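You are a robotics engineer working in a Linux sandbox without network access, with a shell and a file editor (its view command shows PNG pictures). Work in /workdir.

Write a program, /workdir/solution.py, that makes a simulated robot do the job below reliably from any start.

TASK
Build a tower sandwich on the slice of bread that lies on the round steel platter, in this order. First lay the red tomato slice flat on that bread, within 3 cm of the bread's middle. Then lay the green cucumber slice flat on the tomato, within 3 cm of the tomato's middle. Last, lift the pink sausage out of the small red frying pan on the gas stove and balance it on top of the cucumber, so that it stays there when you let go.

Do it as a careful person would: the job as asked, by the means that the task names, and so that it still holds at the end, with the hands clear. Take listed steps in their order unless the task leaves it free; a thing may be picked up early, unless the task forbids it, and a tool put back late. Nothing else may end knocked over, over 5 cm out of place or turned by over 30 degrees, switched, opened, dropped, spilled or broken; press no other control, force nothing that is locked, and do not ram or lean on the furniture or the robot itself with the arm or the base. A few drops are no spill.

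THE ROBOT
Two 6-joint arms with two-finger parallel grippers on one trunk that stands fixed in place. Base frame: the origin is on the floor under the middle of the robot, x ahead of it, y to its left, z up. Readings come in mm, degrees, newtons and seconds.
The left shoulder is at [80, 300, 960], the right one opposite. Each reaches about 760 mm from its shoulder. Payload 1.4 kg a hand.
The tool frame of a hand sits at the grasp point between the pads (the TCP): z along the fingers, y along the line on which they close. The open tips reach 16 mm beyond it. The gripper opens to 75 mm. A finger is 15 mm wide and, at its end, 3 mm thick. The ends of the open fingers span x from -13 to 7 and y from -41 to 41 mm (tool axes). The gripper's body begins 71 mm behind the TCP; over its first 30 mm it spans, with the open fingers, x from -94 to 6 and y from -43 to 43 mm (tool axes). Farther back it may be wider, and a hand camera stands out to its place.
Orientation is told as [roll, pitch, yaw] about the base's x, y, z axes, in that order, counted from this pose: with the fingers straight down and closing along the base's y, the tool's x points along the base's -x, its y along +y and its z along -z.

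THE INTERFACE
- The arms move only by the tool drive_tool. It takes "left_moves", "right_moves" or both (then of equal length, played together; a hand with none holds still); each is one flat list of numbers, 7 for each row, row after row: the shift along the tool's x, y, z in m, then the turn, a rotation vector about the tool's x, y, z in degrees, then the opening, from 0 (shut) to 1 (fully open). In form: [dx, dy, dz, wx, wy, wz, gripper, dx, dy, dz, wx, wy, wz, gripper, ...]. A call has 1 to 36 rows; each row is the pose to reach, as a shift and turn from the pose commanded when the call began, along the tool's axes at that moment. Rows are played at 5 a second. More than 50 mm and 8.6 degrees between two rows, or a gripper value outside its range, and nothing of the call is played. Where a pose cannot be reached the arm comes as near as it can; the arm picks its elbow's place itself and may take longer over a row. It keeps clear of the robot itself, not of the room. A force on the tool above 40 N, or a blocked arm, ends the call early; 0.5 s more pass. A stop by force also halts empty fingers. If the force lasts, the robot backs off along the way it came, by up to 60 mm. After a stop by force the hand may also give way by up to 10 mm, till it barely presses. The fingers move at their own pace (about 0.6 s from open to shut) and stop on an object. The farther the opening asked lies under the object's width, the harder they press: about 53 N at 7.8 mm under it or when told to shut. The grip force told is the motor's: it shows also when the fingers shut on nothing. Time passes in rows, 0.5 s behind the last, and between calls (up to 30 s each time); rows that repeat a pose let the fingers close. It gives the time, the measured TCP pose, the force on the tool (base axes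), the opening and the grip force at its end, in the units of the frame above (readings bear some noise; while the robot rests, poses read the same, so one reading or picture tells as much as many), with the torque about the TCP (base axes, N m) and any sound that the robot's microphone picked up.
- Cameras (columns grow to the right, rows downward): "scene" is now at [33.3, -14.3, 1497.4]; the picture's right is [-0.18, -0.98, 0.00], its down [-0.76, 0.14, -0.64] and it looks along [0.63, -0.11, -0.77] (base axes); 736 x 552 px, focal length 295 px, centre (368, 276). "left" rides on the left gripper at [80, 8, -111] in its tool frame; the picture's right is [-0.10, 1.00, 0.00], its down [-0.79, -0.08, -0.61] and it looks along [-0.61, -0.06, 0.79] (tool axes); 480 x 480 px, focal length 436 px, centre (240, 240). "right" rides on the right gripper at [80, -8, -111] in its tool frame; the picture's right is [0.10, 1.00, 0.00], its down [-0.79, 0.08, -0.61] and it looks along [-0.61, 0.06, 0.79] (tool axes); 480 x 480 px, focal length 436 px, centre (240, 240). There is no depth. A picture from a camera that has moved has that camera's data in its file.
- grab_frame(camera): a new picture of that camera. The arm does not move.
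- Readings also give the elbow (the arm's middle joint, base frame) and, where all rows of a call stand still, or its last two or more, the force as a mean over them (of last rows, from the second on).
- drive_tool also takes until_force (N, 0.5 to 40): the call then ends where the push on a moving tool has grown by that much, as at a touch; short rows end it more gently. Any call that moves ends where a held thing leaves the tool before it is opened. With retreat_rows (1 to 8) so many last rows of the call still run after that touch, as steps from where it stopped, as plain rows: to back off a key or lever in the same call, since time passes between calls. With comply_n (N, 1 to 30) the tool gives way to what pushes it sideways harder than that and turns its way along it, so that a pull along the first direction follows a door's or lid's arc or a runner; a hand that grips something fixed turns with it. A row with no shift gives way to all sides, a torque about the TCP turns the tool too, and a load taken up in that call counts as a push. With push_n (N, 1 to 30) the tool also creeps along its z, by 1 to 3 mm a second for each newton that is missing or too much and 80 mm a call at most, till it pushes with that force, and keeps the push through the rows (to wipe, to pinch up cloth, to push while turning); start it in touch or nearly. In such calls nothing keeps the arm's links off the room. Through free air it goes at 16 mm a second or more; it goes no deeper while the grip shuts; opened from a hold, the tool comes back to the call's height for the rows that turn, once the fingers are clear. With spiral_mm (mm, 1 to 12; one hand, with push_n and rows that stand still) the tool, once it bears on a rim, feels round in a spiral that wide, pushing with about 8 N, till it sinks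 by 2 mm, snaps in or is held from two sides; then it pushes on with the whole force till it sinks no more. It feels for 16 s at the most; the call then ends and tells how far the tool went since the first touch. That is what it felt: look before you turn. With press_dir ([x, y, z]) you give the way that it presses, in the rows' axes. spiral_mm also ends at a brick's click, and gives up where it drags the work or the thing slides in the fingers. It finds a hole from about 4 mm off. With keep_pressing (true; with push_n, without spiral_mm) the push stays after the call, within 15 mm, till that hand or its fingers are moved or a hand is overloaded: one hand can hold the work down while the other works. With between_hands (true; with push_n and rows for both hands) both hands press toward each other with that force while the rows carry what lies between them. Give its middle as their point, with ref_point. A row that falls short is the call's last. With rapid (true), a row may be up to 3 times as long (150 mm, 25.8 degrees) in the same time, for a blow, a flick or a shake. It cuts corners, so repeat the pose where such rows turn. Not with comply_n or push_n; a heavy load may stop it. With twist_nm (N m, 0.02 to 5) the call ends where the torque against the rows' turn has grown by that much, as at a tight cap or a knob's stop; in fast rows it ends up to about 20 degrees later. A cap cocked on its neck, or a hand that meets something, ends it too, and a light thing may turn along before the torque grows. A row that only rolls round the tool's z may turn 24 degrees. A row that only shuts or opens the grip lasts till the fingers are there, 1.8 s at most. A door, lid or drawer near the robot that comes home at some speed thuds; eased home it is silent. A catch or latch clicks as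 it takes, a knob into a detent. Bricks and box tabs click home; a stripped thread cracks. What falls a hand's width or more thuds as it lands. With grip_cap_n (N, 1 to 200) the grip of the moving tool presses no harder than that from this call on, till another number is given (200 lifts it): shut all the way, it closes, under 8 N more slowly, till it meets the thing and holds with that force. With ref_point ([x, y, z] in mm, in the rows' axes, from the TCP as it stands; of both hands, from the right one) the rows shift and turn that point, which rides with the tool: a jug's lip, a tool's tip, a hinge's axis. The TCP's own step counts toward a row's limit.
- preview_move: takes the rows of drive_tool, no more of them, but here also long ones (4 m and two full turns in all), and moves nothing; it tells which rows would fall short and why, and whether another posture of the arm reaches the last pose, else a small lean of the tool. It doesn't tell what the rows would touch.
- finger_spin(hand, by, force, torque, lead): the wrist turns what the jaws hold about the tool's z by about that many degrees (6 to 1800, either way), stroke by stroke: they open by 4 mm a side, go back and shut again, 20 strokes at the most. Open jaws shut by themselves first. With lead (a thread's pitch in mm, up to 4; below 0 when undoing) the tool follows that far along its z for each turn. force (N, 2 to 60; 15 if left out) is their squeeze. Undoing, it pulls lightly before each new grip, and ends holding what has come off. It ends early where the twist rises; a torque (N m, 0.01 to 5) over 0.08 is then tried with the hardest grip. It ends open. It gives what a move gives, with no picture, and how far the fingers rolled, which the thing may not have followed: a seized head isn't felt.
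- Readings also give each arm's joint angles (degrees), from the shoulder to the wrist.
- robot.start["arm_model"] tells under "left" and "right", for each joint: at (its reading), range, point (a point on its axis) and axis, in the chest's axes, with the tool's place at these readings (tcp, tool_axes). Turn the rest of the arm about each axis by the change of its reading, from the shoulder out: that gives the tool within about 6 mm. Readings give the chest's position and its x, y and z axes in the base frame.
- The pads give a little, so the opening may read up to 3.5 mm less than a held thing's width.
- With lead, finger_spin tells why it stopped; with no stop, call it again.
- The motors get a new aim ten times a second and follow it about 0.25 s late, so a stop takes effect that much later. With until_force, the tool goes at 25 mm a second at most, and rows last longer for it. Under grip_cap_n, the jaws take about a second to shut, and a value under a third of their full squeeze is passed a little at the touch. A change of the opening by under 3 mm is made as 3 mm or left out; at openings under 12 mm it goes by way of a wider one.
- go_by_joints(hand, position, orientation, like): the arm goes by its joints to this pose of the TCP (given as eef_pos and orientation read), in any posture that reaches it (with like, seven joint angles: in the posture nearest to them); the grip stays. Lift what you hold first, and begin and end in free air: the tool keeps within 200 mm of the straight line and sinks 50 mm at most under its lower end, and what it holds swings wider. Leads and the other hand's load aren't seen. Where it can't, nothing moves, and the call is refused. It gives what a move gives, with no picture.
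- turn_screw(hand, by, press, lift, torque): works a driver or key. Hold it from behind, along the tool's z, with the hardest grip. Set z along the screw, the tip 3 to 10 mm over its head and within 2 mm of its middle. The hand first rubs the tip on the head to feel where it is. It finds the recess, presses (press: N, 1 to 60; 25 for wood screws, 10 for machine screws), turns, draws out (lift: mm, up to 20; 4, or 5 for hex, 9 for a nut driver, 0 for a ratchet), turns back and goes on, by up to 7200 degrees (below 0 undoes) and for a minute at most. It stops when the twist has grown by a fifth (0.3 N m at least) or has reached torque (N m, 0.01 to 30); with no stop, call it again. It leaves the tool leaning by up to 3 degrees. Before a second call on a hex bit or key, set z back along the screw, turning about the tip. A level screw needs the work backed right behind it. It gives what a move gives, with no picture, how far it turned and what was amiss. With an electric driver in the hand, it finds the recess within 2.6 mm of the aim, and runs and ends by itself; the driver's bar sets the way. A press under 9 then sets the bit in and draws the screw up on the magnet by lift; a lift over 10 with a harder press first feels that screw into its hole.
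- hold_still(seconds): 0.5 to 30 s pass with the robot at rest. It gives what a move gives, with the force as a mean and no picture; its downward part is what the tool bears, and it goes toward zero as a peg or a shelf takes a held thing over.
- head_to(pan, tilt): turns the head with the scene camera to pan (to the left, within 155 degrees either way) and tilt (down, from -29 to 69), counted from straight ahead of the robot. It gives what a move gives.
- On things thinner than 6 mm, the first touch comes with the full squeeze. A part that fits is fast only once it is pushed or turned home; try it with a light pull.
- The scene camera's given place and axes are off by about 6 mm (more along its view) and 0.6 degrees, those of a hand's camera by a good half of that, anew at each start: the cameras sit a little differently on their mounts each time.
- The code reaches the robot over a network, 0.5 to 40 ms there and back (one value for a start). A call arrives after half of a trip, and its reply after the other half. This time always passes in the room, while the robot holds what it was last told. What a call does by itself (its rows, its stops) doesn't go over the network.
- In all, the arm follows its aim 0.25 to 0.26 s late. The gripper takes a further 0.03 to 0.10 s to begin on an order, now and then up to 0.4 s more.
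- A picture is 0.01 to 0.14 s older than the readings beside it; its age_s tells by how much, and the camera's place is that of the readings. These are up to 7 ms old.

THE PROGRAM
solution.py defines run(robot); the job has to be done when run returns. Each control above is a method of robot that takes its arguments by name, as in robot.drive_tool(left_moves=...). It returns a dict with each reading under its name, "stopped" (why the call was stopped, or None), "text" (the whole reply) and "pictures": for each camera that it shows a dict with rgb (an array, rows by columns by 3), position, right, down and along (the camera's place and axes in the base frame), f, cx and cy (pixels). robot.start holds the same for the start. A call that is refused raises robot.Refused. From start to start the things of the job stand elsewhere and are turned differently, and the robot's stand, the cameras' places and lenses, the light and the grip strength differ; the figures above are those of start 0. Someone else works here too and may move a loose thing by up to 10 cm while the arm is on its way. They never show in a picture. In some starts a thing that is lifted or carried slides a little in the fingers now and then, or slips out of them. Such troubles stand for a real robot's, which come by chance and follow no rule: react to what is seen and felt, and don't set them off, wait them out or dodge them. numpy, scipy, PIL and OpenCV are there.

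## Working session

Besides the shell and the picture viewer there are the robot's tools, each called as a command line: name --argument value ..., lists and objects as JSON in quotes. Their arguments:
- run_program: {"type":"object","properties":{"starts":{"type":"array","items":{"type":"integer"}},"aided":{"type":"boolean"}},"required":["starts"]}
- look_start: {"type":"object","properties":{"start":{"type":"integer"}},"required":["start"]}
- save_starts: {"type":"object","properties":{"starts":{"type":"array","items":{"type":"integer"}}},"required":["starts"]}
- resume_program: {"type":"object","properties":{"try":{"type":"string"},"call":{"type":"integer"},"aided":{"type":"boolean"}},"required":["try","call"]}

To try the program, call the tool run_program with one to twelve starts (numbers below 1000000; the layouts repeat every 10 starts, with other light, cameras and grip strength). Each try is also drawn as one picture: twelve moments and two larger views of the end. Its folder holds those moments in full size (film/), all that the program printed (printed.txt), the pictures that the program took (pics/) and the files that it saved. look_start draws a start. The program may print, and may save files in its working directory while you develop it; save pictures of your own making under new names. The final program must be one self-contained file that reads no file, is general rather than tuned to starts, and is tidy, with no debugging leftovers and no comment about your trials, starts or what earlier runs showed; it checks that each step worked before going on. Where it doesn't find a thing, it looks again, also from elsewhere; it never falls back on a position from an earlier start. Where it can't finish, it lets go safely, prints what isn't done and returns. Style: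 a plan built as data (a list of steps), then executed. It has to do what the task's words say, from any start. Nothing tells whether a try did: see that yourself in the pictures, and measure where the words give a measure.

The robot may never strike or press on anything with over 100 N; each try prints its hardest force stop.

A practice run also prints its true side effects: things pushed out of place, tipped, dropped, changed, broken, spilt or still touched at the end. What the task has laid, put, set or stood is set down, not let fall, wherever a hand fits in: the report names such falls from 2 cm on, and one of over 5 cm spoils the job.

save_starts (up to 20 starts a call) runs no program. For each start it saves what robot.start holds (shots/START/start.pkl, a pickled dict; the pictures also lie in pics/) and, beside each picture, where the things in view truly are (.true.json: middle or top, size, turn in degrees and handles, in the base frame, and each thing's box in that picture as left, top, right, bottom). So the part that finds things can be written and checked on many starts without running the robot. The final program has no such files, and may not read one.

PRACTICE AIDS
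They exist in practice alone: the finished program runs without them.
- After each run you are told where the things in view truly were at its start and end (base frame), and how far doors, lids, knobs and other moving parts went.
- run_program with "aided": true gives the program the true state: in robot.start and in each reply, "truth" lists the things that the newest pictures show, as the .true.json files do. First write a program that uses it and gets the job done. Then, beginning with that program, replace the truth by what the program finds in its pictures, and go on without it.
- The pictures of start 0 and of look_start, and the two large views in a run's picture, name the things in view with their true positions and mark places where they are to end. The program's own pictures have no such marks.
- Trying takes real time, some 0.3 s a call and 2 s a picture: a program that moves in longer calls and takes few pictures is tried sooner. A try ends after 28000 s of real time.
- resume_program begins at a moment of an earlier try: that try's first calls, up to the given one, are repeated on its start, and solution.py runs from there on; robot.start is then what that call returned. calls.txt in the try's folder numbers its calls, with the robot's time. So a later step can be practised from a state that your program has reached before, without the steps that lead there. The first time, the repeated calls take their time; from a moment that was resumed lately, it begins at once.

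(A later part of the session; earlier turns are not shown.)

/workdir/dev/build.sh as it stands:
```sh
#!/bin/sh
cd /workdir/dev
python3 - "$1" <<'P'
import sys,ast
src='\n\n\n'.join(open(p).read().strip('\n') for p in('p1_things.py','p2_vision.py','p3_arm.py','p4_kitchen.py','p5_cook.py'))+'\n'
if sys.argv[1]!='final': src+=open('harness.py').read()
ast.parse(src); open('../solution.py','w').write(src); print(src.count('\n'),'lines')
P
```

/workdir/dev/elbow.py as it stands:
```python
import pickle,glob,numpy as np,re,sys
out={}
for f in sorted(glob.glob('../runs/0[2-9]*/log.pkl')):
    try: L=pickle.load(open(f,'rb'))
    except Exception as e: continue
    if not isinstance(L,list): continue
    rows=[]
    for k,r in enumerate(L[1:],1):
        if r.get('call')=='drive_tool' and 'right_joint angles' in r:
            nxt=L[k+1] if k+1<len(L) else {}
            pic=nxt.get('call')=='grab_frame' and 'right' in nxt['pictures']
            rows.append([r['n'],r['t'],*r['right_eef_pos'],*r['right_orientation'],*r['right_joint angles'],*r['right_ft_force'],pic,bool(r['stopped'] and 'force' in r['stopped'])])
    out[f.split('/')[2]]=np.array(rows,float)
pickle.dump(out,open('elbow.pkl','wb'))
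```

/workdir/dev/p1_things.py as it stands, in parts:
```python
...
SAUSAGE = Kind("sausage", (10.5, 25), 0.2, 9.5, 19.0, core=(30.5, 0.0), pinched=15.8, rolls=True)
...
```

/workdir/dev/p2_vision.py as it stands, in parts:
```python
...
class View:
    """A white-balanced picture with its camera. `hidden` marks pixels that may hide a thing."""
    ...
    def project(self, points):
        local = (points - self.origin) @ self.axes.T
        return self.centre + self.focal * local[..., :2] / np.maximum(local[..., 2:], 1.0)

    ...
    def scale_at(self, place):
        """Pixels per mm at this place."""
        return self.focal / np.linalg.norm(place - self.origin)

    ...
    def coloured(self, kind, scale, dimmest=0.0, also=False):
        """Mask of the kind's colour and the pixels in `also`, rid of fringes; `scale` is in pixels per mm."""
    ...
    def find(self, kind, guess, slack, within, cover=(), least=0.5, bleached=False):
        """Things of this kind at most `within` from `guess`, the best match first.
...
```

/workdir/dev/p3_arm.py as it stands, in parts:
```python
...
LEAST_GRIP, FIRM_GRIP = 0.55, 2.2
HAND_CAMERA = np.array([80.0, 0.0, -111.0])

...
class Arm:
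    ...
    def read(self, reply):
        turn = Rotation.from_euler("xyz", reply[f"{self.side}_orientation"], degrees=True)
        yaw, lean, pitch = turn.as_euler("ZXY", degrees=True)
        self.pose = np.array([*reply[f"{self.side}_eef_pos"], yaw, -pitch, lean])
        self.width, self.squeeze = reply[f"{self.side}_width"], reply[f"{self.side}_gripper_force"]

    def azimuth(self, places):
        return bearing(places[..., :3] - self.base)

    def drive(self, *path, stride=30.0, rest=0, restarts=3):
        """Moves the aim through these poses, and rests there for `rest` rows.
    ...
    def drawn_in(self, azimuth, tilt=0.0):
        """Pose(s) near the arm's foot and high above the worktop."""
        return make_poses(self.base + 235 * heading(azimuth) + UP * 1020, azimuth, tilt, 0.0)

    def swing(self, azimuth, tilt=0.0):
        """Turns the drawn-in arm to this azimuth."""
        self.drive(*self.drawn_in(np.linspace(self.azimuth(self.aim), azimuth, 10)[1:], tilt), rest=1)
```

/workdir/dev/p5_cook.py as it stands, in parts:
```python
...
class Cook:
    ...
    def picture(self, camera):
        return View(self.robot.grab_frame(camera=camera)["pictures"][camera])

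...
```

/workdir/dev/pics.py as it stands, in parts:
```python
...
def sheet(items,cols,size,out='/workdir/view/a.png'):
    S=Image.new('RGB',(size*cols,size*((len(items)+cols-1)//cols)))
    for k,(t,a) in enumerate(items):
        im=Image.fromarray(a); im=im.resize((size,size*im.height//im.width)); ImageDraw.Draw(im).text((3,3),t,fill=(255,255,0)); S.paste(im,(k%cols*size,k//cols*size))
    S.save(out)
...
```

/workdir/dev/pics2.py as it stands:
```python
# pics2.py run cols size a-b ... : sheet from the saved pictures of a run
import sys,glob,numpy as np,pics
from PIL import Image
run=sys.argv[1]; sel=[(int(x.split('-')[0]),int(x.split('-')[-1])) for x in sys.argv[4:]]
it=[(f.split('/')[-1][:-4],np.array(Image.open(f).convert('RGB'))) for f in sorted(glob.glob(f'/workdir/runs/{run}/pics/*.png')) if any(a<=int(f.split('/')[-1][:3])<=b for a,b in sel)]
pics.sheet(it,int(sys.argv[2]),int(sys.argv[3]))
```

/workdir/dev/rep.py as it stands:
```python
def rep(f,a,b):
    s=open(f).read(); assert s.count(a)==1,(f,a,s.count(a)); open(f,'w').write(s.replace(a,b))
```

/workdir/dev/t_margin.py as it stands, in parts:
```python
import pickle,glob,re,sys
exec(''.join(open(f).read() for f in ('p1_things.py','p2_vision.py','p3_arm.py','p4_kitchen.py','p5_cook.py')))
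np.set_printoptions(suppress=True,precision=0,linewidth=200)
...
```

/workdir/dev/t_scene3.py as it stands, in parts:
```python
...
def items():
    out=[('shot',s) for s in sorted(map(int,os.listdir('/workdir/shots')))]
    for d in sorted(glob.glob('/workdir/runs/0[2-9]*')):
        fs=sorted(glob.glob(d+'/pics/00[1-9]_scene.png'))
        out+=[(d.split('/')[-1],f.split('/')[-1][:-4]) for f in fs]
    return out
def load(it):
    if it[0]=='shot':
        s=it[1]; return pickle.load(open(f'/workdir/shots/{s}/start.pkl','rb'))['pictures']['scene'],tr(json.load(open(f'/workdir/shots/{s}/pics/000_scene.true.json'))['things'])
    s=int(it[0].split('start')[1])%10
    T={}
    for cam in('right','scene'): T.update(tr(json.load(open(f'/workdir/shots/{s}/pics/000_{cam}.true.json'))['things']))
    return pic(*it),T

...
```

```bash
cd /workdir/dev; python3 - <<'E'
import numpy as np,re,glob
np.set_printoptions(suppress=True,precision=1,linewidth=200)
lags=[]
for f in glob.glob('/workdir/runs/04[3-7]*/debug.txt')+glob.glob('/workdir/runs/039*/debug.txt'):
    for l in open(f):
        m=re.match(r'\s+#\d+ t\d+ at \[(.*?)\] lag \[(.*?)\]',l)
        if m:
            p=np.array(m.group(1).split(),float); g=np.array(m.group(2).split(),float)
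            if p[3]<-80 and p[2]>990:
                lags.append([*g,p[3]+88,p[4],p[5]])
                if np.abs(g).max()>6.5: print(f,l.strip())
print(np.percentile(np.array(lags),[0,1,50,99,100],axis=0))
from rep import rep
rep('p3_arm.py','''        self.drive(*self.drawn_in(np.linspace(self.azimuth(self.aim), azimuth, 10)[1:], tilt), rest=1)
''','''        self.drive(*self.drawn_in(np.linspace(self.azimuth(self.aim), azimuth, 10)[1:], tilt), rest=1)
        # After a stop the robot's aim is known only roughly; in free air the hand shows where it is.
        if not tilt and (np.abs(self.pose - self.aim) > FREE_LAG).any():
            self.aim = self.pose
''')
rep('p3_arm.py','''HAND_CAMERA = np''','''FREE_LAG = np.array([8.0, 8.0, 8.0, 3.0, 1.5, 1.5])
HAND_CAMERA = np''')
E
python3 pics2.py 052_start1003 5 330 11-70; cat ../runs/052_start1003/printed.txt
```

```text
/workdir/runs/044_start464/debug.txt #359 t503 at [  55.6 -542.5 1013.9  -87.7    0.3   -0.2] lag [-12.5  -7.6  -6.1] w 74.5 F [0.0, 2.0, -1.5] 0.0
[[-12.5  -7.6  -6.1  -0.5  -0.5  -0.7]
 [ -3.1  -3.8  -4.9  -0.3  -0.4  -0.6]
 [  0.3  -0.3  -0.3   0.1   0.   -0.1]
 [  2.8   4.    2.3   0.6   0.5   0.6]
 [  3.4   4.7   4.2   0.7   0.7   0.6]]
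Trouble with the tomato slice: the tomato slice slipped out of the hand.
The tomato slice lies on the bread.
The cucumber slice lies on the tomato slice.
The sausage lies on the cucumber slice.
```

View /workdir/view/a.png

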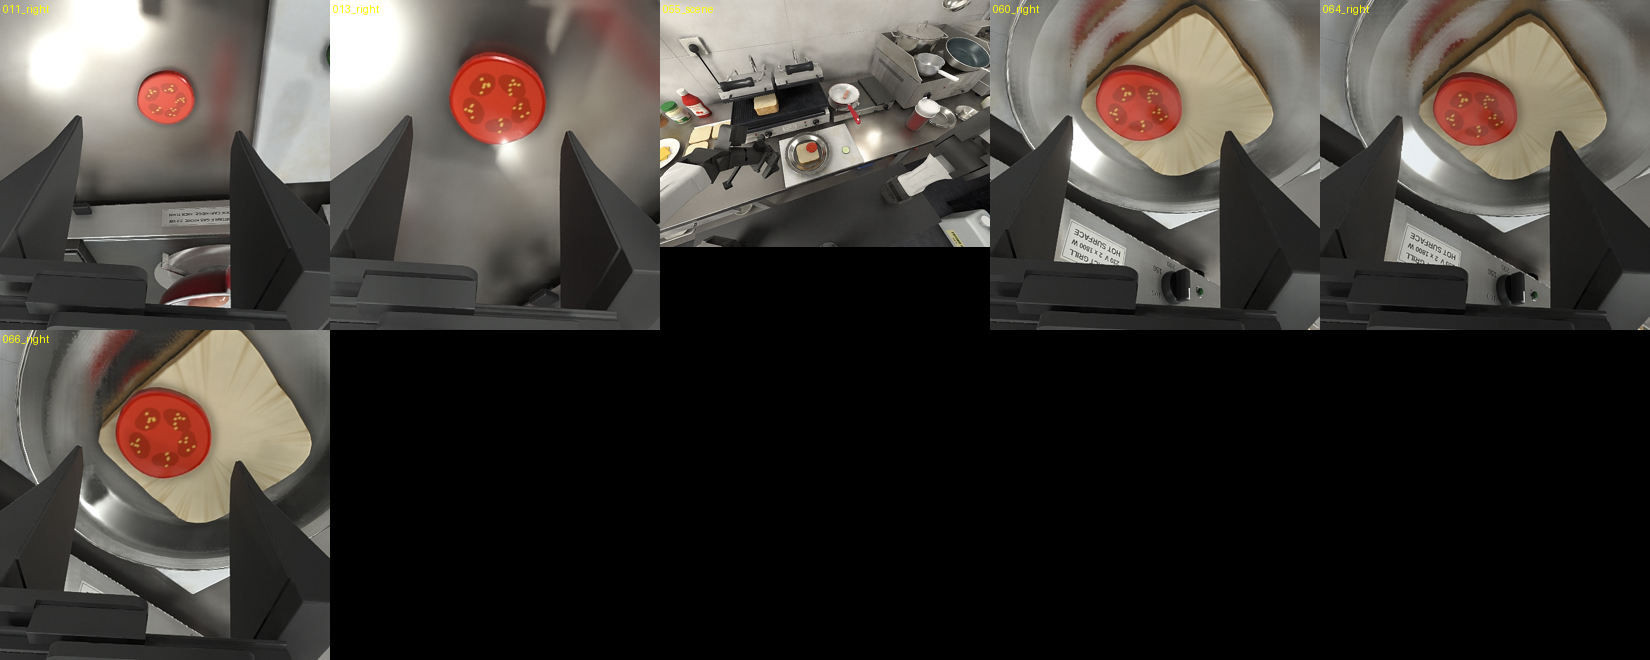

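```bash
cd /workdir/dev; ./build.sh; cat res.py
```

```text
1392 lines
# compact results of a run number, from the logs
import sys,glob,pickle,re,numpy as np
def show(d,verbose):
    L=pickle.load(open(d+'/log.pkl','rb')); T={}
    for r in L:
        for t in r.get('truth') or []:
            if 'bread' in t['name'] and (t['centre'][2]>900 or t['centre'][1]>200): continue
            T[t['name'].split()[-1]]=np.array(t['centre'])
    P=[l.strip() for l in open(d+'/printed.txt') if not l.startswith('The ')]
    try: e=' '.join(f"{a[:3]}{(T[a]-T[b]).astype(int).tolist()}" for a,b in(('tomato','bread'),('cucumber','tomato'),('sausage','cucumber')))
    except KeyError: e='?'
    print(d.split('/')[-1],f"t{max(r.get('t',0) for r in L):.0f}",e,*[p[:110] for p in P],sep=' | ')
    if verbose:
        for l in open(d+'/debug.txt'):
            if re.match(verbose,l): print('   ',re.sub(r'\s+',' ',l.strip()).replace('.0,',',').replace('.0]',']')[:190])
for d in sorted(glob.glob(f'/workdir/runs/{sys.argv[1]}*'),key=lambda d:int(d.split('start')[-1])): show(d,sys.argv[2] if len(sys.argv)>2 else None)
```

run_program --starts '[1005,605,615,604,614,600,601,606]' --aided true

```text
start 1005: the program ran to its end; ended at 271 s after 189 calls; force stops 0; side effects: none; picture: runs/061_start1005/film.png
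truly, at the start (base frame, mm): slice of tomato middle [412.0, -505.0, 804.0], turned -79.0 degrees; slice of bread middle [468.0, -27.0, 824.0]; slice of cucumber middle [420.0, -220.0, 817.0], turned 180.0 degrees; sausage middle [738.0, -348.0, 903.0]; chopping board middle [463.0, -88.0, 807.0], turned 180.0 degrees; steel platter middle [468.0, -25.0, 825.0], turned 180.0 degrees; right press dial middle [611.0, -115.0, 864.0], turned to 0.0 degrees (shut 0.0, open 240.0); left press dial middle [611.0, 150.0, 864.0], turned to 0.0 degrees (shut 0.0, open 240.0); red frying pan middle [651.0, -320.0, 920.0], turned 174.0 degrees; drip tray middle [629.0, 46.0, 915.0], turned 180.0 degrees; cartridge lever middle [605.0, -507.0, 828.0], slid to 30.0 (shut 0.0, open 30.0)
truly, at the end (base frame, mm): slice of tomato middle [467.0, -27.0, 834.0], turned -14.0 degrees; slice of bread middle [468.0, -27.0, 824.0]; slice of cucumber middle [471.0, -21.0, 841.0], turned 161.0 degrees; sausage middle [464.0, -22.0, 855.0]; jug lid middle [452.0, -680.0, 980.0], turned 180.0 degrees; drink jug middle [452.0, -680.0, 883.0], turned 180.0 degrees
truly, parts that move: right press dial turns from 0 (shut) to 240 (open) degrees: 0 at the start, 0 to 0 on the way, 0 at the end; left press dial turns from 0 (shut) to 240 (open) degrees: 0 at the start, 0 to 0 on the way, 0 at the end; cartridge lever slides from 0 (shut) to 30 (open) mm: 30 at the start, 30 to 30 on the way, 30 at the end; left press lid turns from 0 (shut) to 42 (open) degrees: 17.5 at the start, 17.5 to 17.5 on the way, 17.5 at the end; stove knob turns from 0 (shut) to 150 (open) degrees: 0 at the start, 0 to 0 on the way, 0 at the end; right press lid turns from 0 (shut) to 42 (open) degrees: 20.5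 at the start, 20.5 to 20.5 on the way, 20.5 at the end; cartridge cover turns from 0 (shut) to 92 (open) degrees: -0 at the start, -0 to -0 on the way, -0 at the end
The tomato slice lies on the bread.
The cucumber slice lies on the tomato slice.
Trouble with the sausage: the sausage slipped out of the hand.
The sausage lies on the cucumber slice.

start 605: the program ran to its end; ended at 223 s after 154 calls; force stops 0; side effects: none; picture: runs/061_start605/film.png
truly, at the start (base frame, mm): slice of tomato middle [412.0, -505.0, 804.0], turned -79.0 degrees; slice of bread middle [468.0, -27.0, 824.0]; slice of cucumber middle [420.0, -220.0, 817.0], turned 180.0 degrees; sausage middle [738.0, -348.0, 903.0]; steel platter middle [468.0, -25.0, 825.0], turned 180.0 degrees; jug lid middle [452.0, -680.0, 980.0], turned 180.0 degrees; chopping board middle [463.0, -88.0, 807.0], turned 180.0 degrees; drink jug middle [452.0, -680.0, 883.0], turned 180.0 degrees; drip tray middle [629.0, 46.0, 915.0], turned 180.0 degrees; left press dial middle [611.0, 150.0, 864.0], turned to 0.0 degrees (shut 0.0, open 240.0); right press dial middle [611.0, -115.0, 864.0], turned to 0.0 degrees (shut 0.0, open 240.0); stove knob middle [604.0, -575.0, 846.0], turned to 0.0 degrees (shut 0.0, open 150.0); cartridge lever middle [605.0, -507.0, 828.0], slid to 30.0 (shut 0.0, open 30.0)
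truly, at the end (base frame, mm): slice of tomato middle [469.0, -27.0, 834.0], turned -26.0 degrees; slice of bread middle [468.0, -27.0, 824.0]; slice of cucumber middle [470.0, -27.0, 841.0], turned -178.0 degrees; sausage middle [472.0, -32.0, 854.0]; jug lid middle [452.0, -680.0, 980.0], turned 180.0 degrees; drink jug middle [452.0, -680.0, 883.0], turned 180.0 degrees
truly, parts that move: left press dial turns from 0 (shut) to 240 (open) degrees: 0 at the start, 0 to 0 on the way, 0 at the end; right press dial turns from 0 (shut) to 240 (open) degrees: 0 at the start, 0 to 0 on the way, 0 at the end; stove knob turns from 0 (shut) to 150 (open) degrees: 0 at the start, 0 to 0 on the way, 0 at the end; cartridge lever slides from 0 (shut) to 30 (open) mm: 30 at the start, 30 to 30 on the way, 30 at the end; left press lid turns from 0 (shut) to 42 (open) degrees: 17.5 at the start, 17.5 to 17.5 on the way, 17.5 at the end; griddle dial turns from 0 (shut) to 240 (open) degrees: 0 at the start, 0 to 0 on the way, 0 at the end; right press lid turns from 0 (shut) to 42 (open) degrees: 20.5 at the start, 20.5 to 20.5 on the way, 20.5 at the end; cartridge cover turns from 0 (shut) to 92 (open) degrees: -0 at the start, -0 to -0 on the way, -0 at the end
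The tomato slice lies on the bread.
The cucumber slice lies on the tomato slice.
The sausage lies on the cucumber slice.

start 615: the program ran to its end; ended at 231 s after 149 calls; force stops 0; side effects: none; picture: runs/061_start615/film.png
truly, at the start (base frame, mm): slice of tomato middle [412.0, -505.0, 804.0], turned -79.0 degrees; slice of bread middle [468.0, -27.0, 824.0]; slice of cucumber middle [420.0, -220.0, 817.0], turned 180.0 degrees; sausage middle [738.0, -348.0, 903.0]; jug lid middle [452.0, -680.0, 980.0], turned 180.0 degrees; drink jug middle [452.0, -680.0, 883.0], turned 180.0 degrees; left press dial middle [611.0, 150.0, 864.0], turned to 0.0 degrees (shut 0.0, open 240.0); steel platter middle [468.0, -25.0, 825.0], turned 180.0 degrees; drip tray middle [629.0, 46.0, 915.0], turned 180.0 degrees; stove knob middle [604.0, -575.0, 846.0], turned to 0.0 degrees (shut 0.0, open 150.0); cartridge lever middle [605.0, -507.0, 828.0], slid to 30.0 (shut 0.0, open 30.0)
truly, at the end (base frame, mm): slice of tomato middle [470.0, -30.0, 834.0], turned -12.0 degrees; slice of bread middle [468.0, -27.0, 824.0]; slice of cucumber middle [476.0, -28.0, 841.0], turned 167.0 degrees; sausage middle [470.0, -35.0, 854.0]; jug lid middle [452.0, -680.0, 980.0], turned 180.0 degrees; drink jug middle [452.0, -680.0, 883.0], turned 180.0 degrees
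truly, parts that move: left press dial turns from 0 (shut) to 240 (open) degrees: 0 at the start, 0 to 0 on the way, 0 at the end; stove knob turns from 0 (shut) to 150 (open) degrees: 0 at the start, 0 to 0 on the way, 0 at the end; cartridge lever slides from 0 (shut) to 30 (open) mm: 30 at the start, 30 to 30 on the way, 30 at the end; right press dial turns from 0 (shut) to 240 (open) degrees: 0 at the start, 0 to 0 on the way, 0 at the end; left press lid turns from 0 (shut) to 42 (open) degrees: 17.5 at the start, 17.5 to 17.5 on the way, 17.5 at the end; griddle dial turns from 0 (shut) to 240 (open) degrees: 0 at the start, 0 to 0 on the way, 0 at the end; right press lid turns from 0 (shut) to 42 (open) degrees: 20.5 at the start, 20.5 to 20.5 on the way, 20.5 at the end; cartridge cover turns from 0 (shut) to 92 (open) degrees: -0 at the start, -0 to -0 on the way, -0 at the end
The tomato slice lies on the bread.
The cucumber slice lies on the tomato slice.
The sausage lies on the cucumber slice.

start 604: the program ran to its end; ended at 227 s after 164 calls; force stops 0; side effects: none; picture: runs/061_start604/film.png
truly, at the start (base frame, mm): slice of tomato middle [491.0, -456.0, 804.0], turned -46.0 degrees; slice of bread middle [468.0, 23.0, 824.0]; slice of cucumber middle [420.0, -170.0, 817.0], turned 180.0 degrees; sausage middle [738.0, -298.0, 903.0]; jug lid middle [452.0, -630.0, 980.0], turned 180.0 degrees; steel platter middle [468.0, 25.0, 825.0], turned 180.0 degrees; chopping board middle [463.0, -38.0, 807.0], turned 180.0 degrees; drink jug middle [452.0, -630.0, 883.0], turned 180.0 degrees; drip tray middle [629.0, 96.0, 915.0], turned 180.0 degrees; right press dial middle [611.0, -65.0, 864.0], turned to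 0.0 degrees (shut 0.0, open 240.0); stove knob middle [604.0, -525.0, 846.0], turned to 0.0 degrees (shut 0.0, open 150.0); griddle dial middle [553.0, -745.0, 925.0], turned to 0.0 degrees (shut 0.0, open 240.0); cartridge lever middle [605.0, -457.0, 828.0], slid to 30.0 (shut 0.0, open 30.0); steel dish middle [457.0, -805.0, 825.0], turned -160.0 degrees; steel dish middle [458.0, -805.0, 816.0], turned 180.0 degrees; milk pan middle [585.0, -710.0, 1077.0], turned -176.0 degrees
truly, at the end (base frame, mm): slice of tomato middle [467.0, 25.0, 834.0], turned 12.0 degrees; slice of bread middle [468.0, 23.0, 824.0]; slice of cucumber middle [461.0, 22.0, 841.0], turned 173.0 degrees; sausage middle [461.0, 20.0, 854.0]; jug lid middle [452.0, -630.0, 980.0], turned 180.0 degrees; drink jug middle [452.0, -630.0, 883.0], turned 180.0 degrees
truly, parts that move: right press dial turns from 0 (shut) to 240 (open) degrees: 0 at the start, 0 to 0 on the way, 0 at the end; stove knob turns from 0 (shut) to 150 (open) degrees: 0 at the start, 0 to 0 on the way, 0 at the end; griddle dial turns from 0 (shut) to 240 (open) degrees: 0 at the start, 0 to 0 on the way, 0 at the end; cartridge lever slides from 0 (shut) to 30 (open) mm: 30 at the start, 30 to 30 on the way, 30 at the end; left press dial turns from 0 (shut) to 240 (open) degrees: 0 at the start, 0 to 0 on the way, 0 at the end; left press lid turns from 0 (shut) to 42 (open) degrees: 17.5 at the start, 17.5 to 17.5 on the way, 17.5 at the end; cartridge cover turns from 0 (shut) to 92 (open) degrees: -0 at the start, -0 to -0 on the way, -0 at the end; right press lid turns from 0 (shut) to 42 (open) degrees: 20.5 at the start, 20.5 to 20.5 on the way, 20.5 at the end
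The tomato slice lies on the bread.
The cucumber slice lies on the tomato slice.
The sausage lies on the cucumber slice.

start 614: the program ran to its end; ended at 226 s after 159 calls; force stops 0; side effects: none; picture: runs/061_start614/film.png
truly, at the start (base frame, mm): slice of tomato middle [491.0, -456.0, 804.0], turned -46.0 degrees; slice of bread middle [468.0, 23.0, 824.0]; slice of cucumber middle [420.0, -170.0, 817.0], turned 180.0 degrees; sausage middle [738.0, -298.0, 903.0]; jug lid middle [452.0, -630.0, 980.0], turned 180.0 degrees; steel platter middle [468.0, 25.0, 825.0], turned 180.0 degrees; drink jug middle [452.0, -630.0, 883.0], turned 180.0 degrees; chopping board middle [463.0, -38.0, 807.0], turned 180.0 degrees; drip tray middle [629.0, 96.0, 915.0], turned 180.0 degrees; right press dial middle [611.0, -65.0, 864.0], turned to 0.0 degrees (shut 0.0, open 240.0); stove knob middle [604.0, -525.0, 846.0], turned to 0.0 degrees (shut 0.0, open 150.0); griddle dial middle [553.0, -745.0, 925.0], turned to 0.0 degrees (shut 0.0, open 240.0); cartridge lever middle [605.0, -457.0, 828.0], slid to 30.0 (shut 0.0, open 30.0); steel dish middle [457.0, -805.0, 825.0], turned -160.0 degrees; steel dish middle [458.0, -805.0, 816.0], turned 180.0 degrees; milk pan middle [585.0, -710.0, 1077.0], turned -176.0 degrees
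truly, at the end (base frame, mm): slice of tomato middle [467.0, 22.0, 834.0], turned -6.0 degrees; slice of bread middle [468.0, 23.0, 824.0]; slice of cucumber middle [465.0, 23.0, 841.0], turned 178.0 degrees; sausage middle [460.0, 22.0, 855.0]; jug lid middle [452.0, -630.0, 980.0], turned 180.0 degrees; drink jug middle [452.0, -630.0, 883.0], turned 180.0 degrees
truly, parts that move: right press dial turns from 0 (shut) to 240 (open) degrees: 0 at the start, 0 to 0 on the way, 0 at the end; stove knob turns from 0 (shut) to 150 (open) degrees: 0 at the start, 0 to 0 on the way, 0 at the end; griddle dial turns from 0 (shut) to 240 (open) degrees: 0 at the start, 0 to 0 on the way, 0 at the end; cartridge lever slides from 0 (shut) to 30 (open) mm: 30 at the start, 30 to 30 on the way, 30 at the end; left press dial turns from 0 (shut) to 240 (open) degrees: 0 at the start, 0 to 0 on the way, 0 at the end; left press lid turns from 0 (shut) to 42 (open) degrees: 17.5 at the start, 17.5 to 17.5 on the way, 17.5 at the end; cartridge cover turns from 0 (shut) to 92 (open) degrees: -0 at the start, -0 to -0 on the way, -0 at the end; right press lid turns from 0 (shut) to 42 (open) degrees: 20.5 at the start, 20.5 to 20.5 on the way, 20.5 at the end
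The tomato slice lies on the bread.
The cucumber slice lies on the tomato slice.
The sausage lies on the cucumber slice.

start 600: the program ran to its end; ended at 216 s after 155 calls; force stops 0; side effects: none; picture: runs/061_start600/film.png
truly, at the start (base frame, mm): slice of tomato middle [410.0, -439.0, 804.0], turned 165.0 degrees; slice of bread middle [468.0, -27.0, 824.0]; slice of cucumber middle [420.0, -220.0, 817.0], turned 180.0 degrees; chopping board middle [463.0, -88.0, 807.0], turned 180.0 degrees; steel platter middle [468.0, -25.0, 825.0], turned 180.0 degrees; right press dial middle [611.0, -115.0, 864.0], turned to 0.0 degrees (shut 0.0, open 240.0); drip tray middle [629.0, 46.0, 915.0], turned 180.0 degrees; left press dial middle [611.0, 150.0, 864.0], turned to 0.0 degrees (shut 0.0, open 240.0)
truly, at the end (base frame, mm): slice of tomato middle [469.0, -27.0, 834.0], turned -139.0 degrees; slice of bread middle [468.0, -27.0, 824.0]; slice of cucumber middle [463.0, -31.0, 841.0], turned 174.0 degrees; sausage middle [464.0, -26.0, 855.0]; jug lid middle [452.0, -680.0, 980.0], turned 180.0 degrees; drink jug middle [452.0, -680.0, 883.0], turned 180.0 degrees
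truly, parts that move: right press dial turns from 0 (shut) to 240 (open) degrees: 0 at the start, 0 to 0 on the way, 0 at the end; left press dial turns from 0 (shut) to 240 (open) degrees: 0 at the start, 0 to 0 on the way, 0 at the end; left press lid turns from 0 (shut) to 42 (open) degrees: 17.5 at the start, 17.5 to 17.5 on the way, 17.5 at the end; cartridge lever slides from 0 (shut) to 30 (open) mm: 30 at the start, 30 to 30 on the way, 30 at the end; stove knob turns from 0 (shut) to 150 (open) degrees: 0 at the start, 0 to 0 on the way, 0 at the end; right press lid turns from 0 (shut) to 42 (open) degrees: 20.5 at the start, 20.5 to 20.5 on the way, 20.5 at the end; cartridge cover turns from 0 (shut) to 92 (open) degrees: -0 at the start, -0 to -0 on the way, -0 at the end
The tomato slice lies on the bread.
The cucumber slice lies on the tomato slice.
The sausage lies on the cucumber slice.

start 601: the program ran to its end; ended at 225 s after 162 calls; force stops 0; side effects: none; picture: runs/061_start601/film.png
truly, at the start (base frame, mm): slice of tomato middle [452.0, -552.0, 804.0], turned 112.0 degrees; slice of bread middle [468.0, -26.0, 824.0]; slice of cucumber middle [420.0, -220.0, 817.0], turned -180.0 degrees; sausage middle [738.0, -348.0, 903.0]; jug lid middle [452.0, -680.0, 980.0], turned -180.0 degrees; drink jug middle [452.0, -680.0, 883.0], turned -180.0 degrees; left press dial middle [611.0, 150.0, 864.0], turned to 0.0 degrees (shut 0.0, open 240.0); steel platter middle [468.0, -25.0, 825.0], turned -180.0 degrees; drip tray middle [628.0, 46.0, 915.0], turned -180.0 degrees; stove knob middle [604.0, -575.0, 846.0], turned to 0.0 degrees (shut 0.0, open 150.0); cartridge lever middle [605.0, -506.0, 828.0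], slid to 30.0 (shut 0.0, open 30.0)
truly, at the end (base frame, mm): slice of tomato middle [470.0, -26.0, 834.0], turned -130.0 degrees; slice of bread middle [468.0, -26.0, 824.0]; slice of cucumber middle [478.0, -19.0, 841.0], turned 158.0 degrees; sausage middle [468.0, -19.0, 855.0]; jug lid middle [452.0, -680.0, 980.0], turned -180.0 degrees; drink jug middle [452.0, -680.0, 883.0], turned -180.0 degrees
truly, parts that move: left press dial turns from 0 (shut) to 240 (open) degrees: 0 at the start, 0 to 0 on the way, 0 at the end; stove knob turns from 0 (shut) to 150 (open) degrees: 0 at the start, 0 to 0 on the way, 0 at the end; cartridge lever slides from 0 (shut) to 30 (open) mm: 30 at the start, 30 to 30 on the way, 30 at the end; right press dial turns from 0 (shut) to 240 (open) degrees: 0 at the start, 0 to 0 on the way, 0 at the end; left press lid turns from 0 (shut) to 42 (open) degrees: 17.5 at the start, 17.5 to 17.5 on the way, 17.5 at the end; griddle dial turns from 0 (shut) to 240 (open) degrees: 0 at the start, 0 to 0 on the way, 0 at the end; cartridge cover turns from 0 (shut) to 92 (open) degrees: -0 at the start, -0 to -0 on the way, -0 at the end; right press lid turns from 0 (shut) to 42 (open) degrees: 20.5 at the start, 20.5 to 20.5 on the way, 20.5 at the end
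The tomato slice lies on the bread.
The cucumber slice lies on the tomato slice.
The sausage lies on the cucumber slice.

start 606: the program ran to its end; ended at 222 s after 158 calls; force stops 0; side effects: none; picture: runs/061_start606/film.png
truly, at the start (base frame, mm): slice of tomato middle [381.0, -441.0, 804.0], turned -97.0 degrees; slice of bread middle [418.0, 23.0, 824.0]; slice of cucumber middle [370.0, -170.0, 817.0], turned 180.0 degrees; steel platter middle [418.0, 25.0, 825.0], turned 180.0 degrees; chopping board middle [413.0, -38.0, 807.0], turned 180.0 degrees; drip tray middle [579.0, 96.0, 915.0], turned 180.0 degrees; right press dial middle [561.0, -65.0, 864.0], turned to 0.0 degrees (shut 0.0, open 240.0); left press dial middle [561.0, 200.0, 864.0], turned to 0.0 degrees (shut 0.0, open 240.0); red frying pan middle [601.0, -270.0, 920.0], turned 174.0 degrees; slice of bread middle [668.0, 163.0, 1004.0]; cartridge lever middle [555.0, -457.0, 828.0], slid to 30.0 (shut 0.0, open 30.0)
truly, at the end (base frame, mm): slice of tomato middle [418.0, 23.0, 834.0], turned -31.0 degrees; slice of bread middle [418.0, 23.0, 824.0]; slice of cucumber middle [412.0, 20.0, 841.0], turned 145.0 degrees; sausage middle [412.0, 24.0, 855.0]; jug lid middle [402.0, -630.0, 980.0], turned 180.0 degrees; drink jug middle [402.0, -630.0, 883.0], turned 180.0 degrees
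truly, parts that move: right press dial turns from 0 (shut) to 240 (open) degrees: 0 at the start, 0 to 0 on the way, 0 at the end; left press dial turns from 0 (shut) to 240 (open) degrees: 0 at the start, 0 to 0 on the way, 0 at the end; cartridge lever slides from 0 (shut) to 30 (open) mm: 30 at the start, 30 to 30 on the way, 30 at the end; left press lid turns from 0 (shut) to 42 (open) degrees: 17.5 at the start, 17.5 to 17.5 on the way, 17.5 at the end; stove knob turns from 0 (shut) to 150 (open) degrees: 0 at the start, 0 to 0 on the way, 0 at the end; right press lid turns from 0 (shut) to 42 (open) degrees: 20.5 at the start, 20.5 to 20.5 on the way, 20.5 at the end; cartridge cover turns from 0 (shut) to 92 (open) degrees: -0 at the start, -0 to -0 on the way, -0 at the end
The tomato slice lies on the bread.
The cucumber slice lies on the tomato slice.
The sausage lies on the cucumber slice.
```

```bash
cd /workdir/dev; python3 res.py 061 "sight saus|PINCH sau" | cut -c1-150; python3 elbow.py; python3 - <<'E'
import pickle
D=pickle.load(open('/workdir/dev/elbow.pkl','rb'))
print({k:a[:,11].min() for k,a in D.items() if k.startswith('061')})
E
grep -n "PINCH sau" ../runs/061_start1005/debug.txt; awk '/PINCH sau/{c++} c==1' ../runs/061_start1005/debug.txt | head -24 | cut -c1-200
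```

```text
061_start600 | t216 | tom[1, 0, 10] cuc[-6, -4, 7] sau[1, 5, 14]
    sight sausage [ 734.3 -351.4 894.8] y139 m1.00 err[-3.7 -3.4 -8.2]
    sight sausage [ 731.7 -351.4 896.1] y139 m1.00 err[-6.3 -3.4 -6.9]
    PINCH sau True 14.0 2.7 moved [-5. -6. 1.]
    sight sausage [464.9 -33.9 852.3] y35 m0.78 err[ 0.9 -7.9 -2.7]
061_start601 | t225 | tom[2, 0, 10] cuc[8, 7, 7] sau[-10, 0, 14]
    sight sausage [ 732.9 -354.8 897.7] y137 m1.00 err[-5.1 -6.8 -5.3]
    sight sausage [ 735.4 -357.3 897.4] y137 m1.00 err[-2.6 -9.3 -5.6]
    PINCH sau True 15.6 2.5 moved [-11. -12. 1.]
    sight sausage [469.6 -23.3 857.7] y32 m0.86 err[ 1.6 -4.3 2.7]
061_start604 | t227 | tom[-1, 2, 10] cuc[-6, -3, 7] sau[0, -2, 13]
    sight sausage [ 734.2 -297.3 920.1] y141 m1.00 err[-3.8 0.7 17.1]
    sight sausage [ 735.6 -299.2 920.8] y141 m1.00 err[-2.4 -1.2 17.8]
    PINCH sau True 14.6 2.2 moved [-2. -4. 1.]
    sight sausage [451.1 20.6 870.5] y41 m0.97 err[-9.9 0.6 16.5]
061_start605 | t223 | tom[1, 0, 10] cuc[1, 0, 7] sau[2, -5, 13]
    sight sausage [ 731.3 -353. 936.4] y139 m1.00 err[-6.7 -5. 33.4]
    sight sausage [ 740.7 -350.9 941. ] y138 m1.00 err[ 2.7 -2.9 38. ]
    PINCH sau True 14.6 2.6 moved [-4. -7. 1.]
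    sight sausage [463.6 -21.5 874.2] y32 m0.86 err[-8.4 10.5 20.2]
061_start606 | t222 | tom[0, 0, 10] cuc[-6, -3, 7] sau[0, 4, 14]
    sight sausage [ 688.4 -299.3 905.6] y137 m1.00 err[ 0.4 -1.3 2.6]
    sight sausage [ 684.9 -294.8 905.6] y137 m1.00 err[-3.1 3.2 2.6]
    PINCH sau True 14.6 2.6 moved [ 0. -1. 1.]
    sight sausage [405. 19.1 864.2] y44 m0.86 err[-7. -4.9 9.2]
061_start614 | t226 | tom[-1, -1, 10] cuc[-2, 1, 7] sau[-5, -1, 14]
    sight sausage [ 730.6 -298.8 922.4] y143 m1.00 err[-7.4 -0.8 19.4]
    sight sausage [ 740.2 -301.4 920.3] y142 m1.00 err[ 2.2 -3.4 17.3]
    PINCH sau True 14.6 2.0 moved [-2. -1. 1.]
    sight sausage [452.7 25.6 868.9] y7 m0.89 err[-7.3 3.6 13.9]
061_start615 | t231 | tom[2, -3, 10] cuc[6, 2, 7] sau[-6, -7, 13]
    sight sausage [ 746.6 -357.8 933.8] y139 m1.00 err[ 8.6 -9.8 30.8]
    sight sausage [ 746.9 -358. 942.8] y138 m1.00 err[ 8.9 -10. 39.8]
    PINCH sau True 14.8 2.6 moved [-5. -8. 1.]
    sight sausage [466.5 -26.6 872.5] y32 m1.00 err[-3.5 8.4 18.5]
061_start1005 | t271 | tom[-1, 0, 10] cuc[4, 6, 7] sau[-7, -1, 14] | Trouble with the sausage: the sausage slipped out of the hand.
    sight sausage [ 752.8 -357.7 927.1] y137 m1.00 err[14.8 -9.7 24.1]
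    sight sausage [ 778.4 -355.7 909.7] y144 m0.92 err[40.4 -7.7 6.7]
    PINCH sau True 15.2 0.9 moved [-3. 7. 0.]
    sight sausage [ 515.9 -229.9 832.6] y162 m1.00 err[3.9 1.1 7.6]
    sight sausage [ 517.5 -224.7 828.9] y159 m1.00 err[5.5 6.3 3.9]
    PINCH sau True 15.8 2.3 moved [0. 3. 0.]
    sight sausage [458.5 -19.9 870.6] y53 m0.89 err[-5.5 2.1 15.6]
{'061_start1005': np.float64(26.8), '061_start600': np.float64(41.7), '061_start601': np.float64(36.1), '061_start604': np.float64(36.4), '061_start605': np.float64(41.1), '061_start606': np.float64(39.8), '061_start614': np.float64(41.0), '061_start615': np.float64(32.8)}
202:PINCH sau True 15.2 0.9 moved [-3.  7.  0.]
253:PINCH sau True 15.8 2.3 moved [0. 3. 0.]
PINCH sau True 15.2 0.9 moved [-3.  7.  0.]
  #129 t172 at [ 722.8 -340.3  959.3   -3.5   58.5   -8.3] lag [ -1.6  -1.4 -11.5] w 15.2 F [14.1, -1.0, 1.8] 0.9
PATH 25 zmax 996.0
  #130 t180 at [433.3 -33.9 894.3  34.5  61.6  -7.9] lag [-1.4 -3.1  1.1] w 15.2 F [-2.0, -3.0, 1.2] 0.1
  #131 t181 at [433.3 -33.8 894.3  34.5  61.6  -7.9] lag [-1.4 -3.   1.1] w 15.2 F [-2.0, -1.8, 0.0] 0.1
  #132 t182 at [433.3 -33.7 894.4  34.5  61.6  -7.9] lag [-1.4 -2.9  1.2] w 15.2 F [-2.8, -3.5, 0.8] 0.1
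  #133 t183 at [433.3 -33.6 894.4  34.5  61.6  -7.9] lag [-1.4 -2.8  1.2] w 15.2 F [-2.3, -2.3, 1.0] 0.0
  #134 t184 at [433.4 -33.7 894.4  34.6  61.7  -7.8] lag [-1.3 -2.9  1.2] w 12.1 F [-2.7, -2.4, 1.0] 0.1
  #135 t186 at [433.4 -33.6 894.5  34.6  61.7  -7.8] lag [-1.3 -2.8  1.3] w 12.1 F [-2.7, -2.1, 0.2] 0.0
  #136 t187 at [433.5 -33.5 894.5  34.6  61.7  -7.8] lag [-1.2 -2.7  1.3] w 12.1 F [-2.5, -2.3, 1.1] 0.1
  #137 t188 at [433.5 -33.5 894.5  34.6  61.7  -7.8] lag [-1.2 -2.7  1.3] w 12.1 F [-2.0, -1.3, -0.7] 0.1
  #138 t189 at [433.5 -33.4 894.6  34.5  61.7  -7.9] lag [-1.2 -2.6  1.4] w 12.1 F [-1.7, -2.6, 0.7] 0.0
  #139 t190 at [433.5 -33.1 894.6  34.7  61.7  -7.8] lag [-1.2 -2.3  1.4] w 10.2 F [-2.0, -2.2, 1.2] 0.1
  #140 t191 at [433.6 -33.1 894.6  34.7  61.7  -7.8] lag [-1.1 -2.3  1.4] w 28.2 F [-2.4, -2.1, 1.3] 0.0
PATH 16 zmax 1020.0
  #141 t195 at [ 260.7 -183.2 1019.8   30.    -0.1   -0.4] lag [-2.7 -0.7 -0.2] w 28.2 F [-2.4, 0.0, -1.6] 0.1
  #142 t199 at [  68.5 -538.  1019.   -87.7   -0.2   -0.1] lag [ 0.4 -3.1 -1. ] w 28.2 F [0.5, -4.0, 2.6] 0.1
#144 pic scene
recognise sausage [ 529.3 -239.1  816.5] y163 m1.00 err[17.3 -8.1 -8.5]
recognise jug [ 460.4 -685.7  849.6] y-15 m0.94 err
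  #145 t202 at [  69.1 -536.6 1017.7  -87.8   -0.6   -0.1] lag [ 1.  -1.7 -2.3] w 47.1 F [0.8, -4.2, 1.0] 0.1
VIEW [ 491.8 -243.9  916.4    7.4    5.     0. ]
PATH 30 zmax 1018.0
  #146 t211 at [ 490.  -244.6  910.     7.1    3.9    0.3] lag [-1.8 -0.7 -6.4] w 47.1 F [6.7, 0.7, 1.3] 0.2
```

```bash
cd /workdir/dev; cat > t_ov.py <<'E'
import pickle,sys,pics
exec(''.join(open(f).read() for f in ('p1_things.py','p2_vision.py','p3_arm.py')))
np.set_printoptions(suppress=True,precision=1,linewidth=200)
L=pickle.load(open(f'../runs/{sys.argv[1]}/log.pkl','rb'))[1:]; items=[]
for r in L:
    if r['call']=='grab_frame' and 'right' in r['pictures'] and r['pictures']['right']['along'][2]>-0.4 and r['n']<125:
        p=r['pictures']['right']; v=View(p); g=np.array([745,-352,930.]); u,w=v.project(g).astype(int)
        print(r['n'],[(s.middle,round(s.yaw),round(s.match,2),round(s.merit,2)) for s in v.find(SAUSAGE,g,(60,60),130,bleached=True)])
        m=v.coloured(SAUSAGE,v.scale_at(g),also=v.bleached); a=p['rgb'].copy(); cs,_=cv2.findContours(m,cv2.RETR_LIST,cv2.CHAIN_APPROX_NONE); cv2.drawContours(a,cs,-1,(0,0,255),1)
        items+=[(str(r['n']),p['rgb']),('',np.pad(p['rgb'],((60,60),(60,60),(0,0)))[w:w+120,u:u+120]),('',np.pad(a,((60,60),(60,60),(0,0)))[w:w+120,u:u+120])]
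        print(p['rgb'][w-12:w+20:8,u-32:u+33:8].tolist())
pics.sheet(items,3,400)
E
python3 t_ov.py 061_start1005
```

```text
110 [(array([ 746.3, -357.4,  930.9]), 138, np.float64(1.0), np.float64(0.89))]
[[[255, 255, 255], [255, 255, 255], [209, 203, 199], [198, 181, 176], [252, 215, 191], [255, 221, 193], [251, 214, 186], [255, 227, 197], [255, 255, 247]], [[230, 224, 224], [172, 163, 159], [254, 216, 200], [255, 215, 187], [254, 233, 202], [255, 235, 203], [255, 254, 236], [252, 223, 190], [255, 255, 255]], [[251, 219, 201], [252, 220, 195], [255, 221, 192], [255, 226, 195], [253, 237, 200], [253, 237, 205], [254, 247, 217], [255, 255, 252], [255, 255, 255]], [[255, 242, 208], [255, 246, 215], [255, 239, 207], [255, 243, 210], [255, 236, 203], [255, 255, 251], [250, 251, 253], [252, 254, 253], [255, 255, 255]]]
112 [(array([ 769.8, -354.1,  915.1]), 145, np.float64(0.92), np.float64(0.53))]
[[[255, 255, 253], [255, 255, 255], [255, 254, 253], [255, 254, 252], [186, 180, 176], [255, 229, 207], [253, 192, 160], [253, 208, 175], [252, 246, 239]], [[255, 255, 255], [255, 255, 255], [255, 255, 253], [190, 179, 177], [255, 240, 217], [252, 226, 195], [255, 255, 245], [254, 236, 203], [255, 255, 255]], [[255, 255, 255], [237, 230, 230], [252, 239, 229], [254, 227, 201], [255, 241, 210], [255, 252, 217], [255, 254, 219], [255, 255, 245], [254, 254, 253]], [[255, 254, 254], [253, 247, 227], [255, 248, 218], [255, 244, 210], [255, 239, 204], [255, 240, 209], [255, 255, 255], [255, 255, 255], [255, 255, 255]]]
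```

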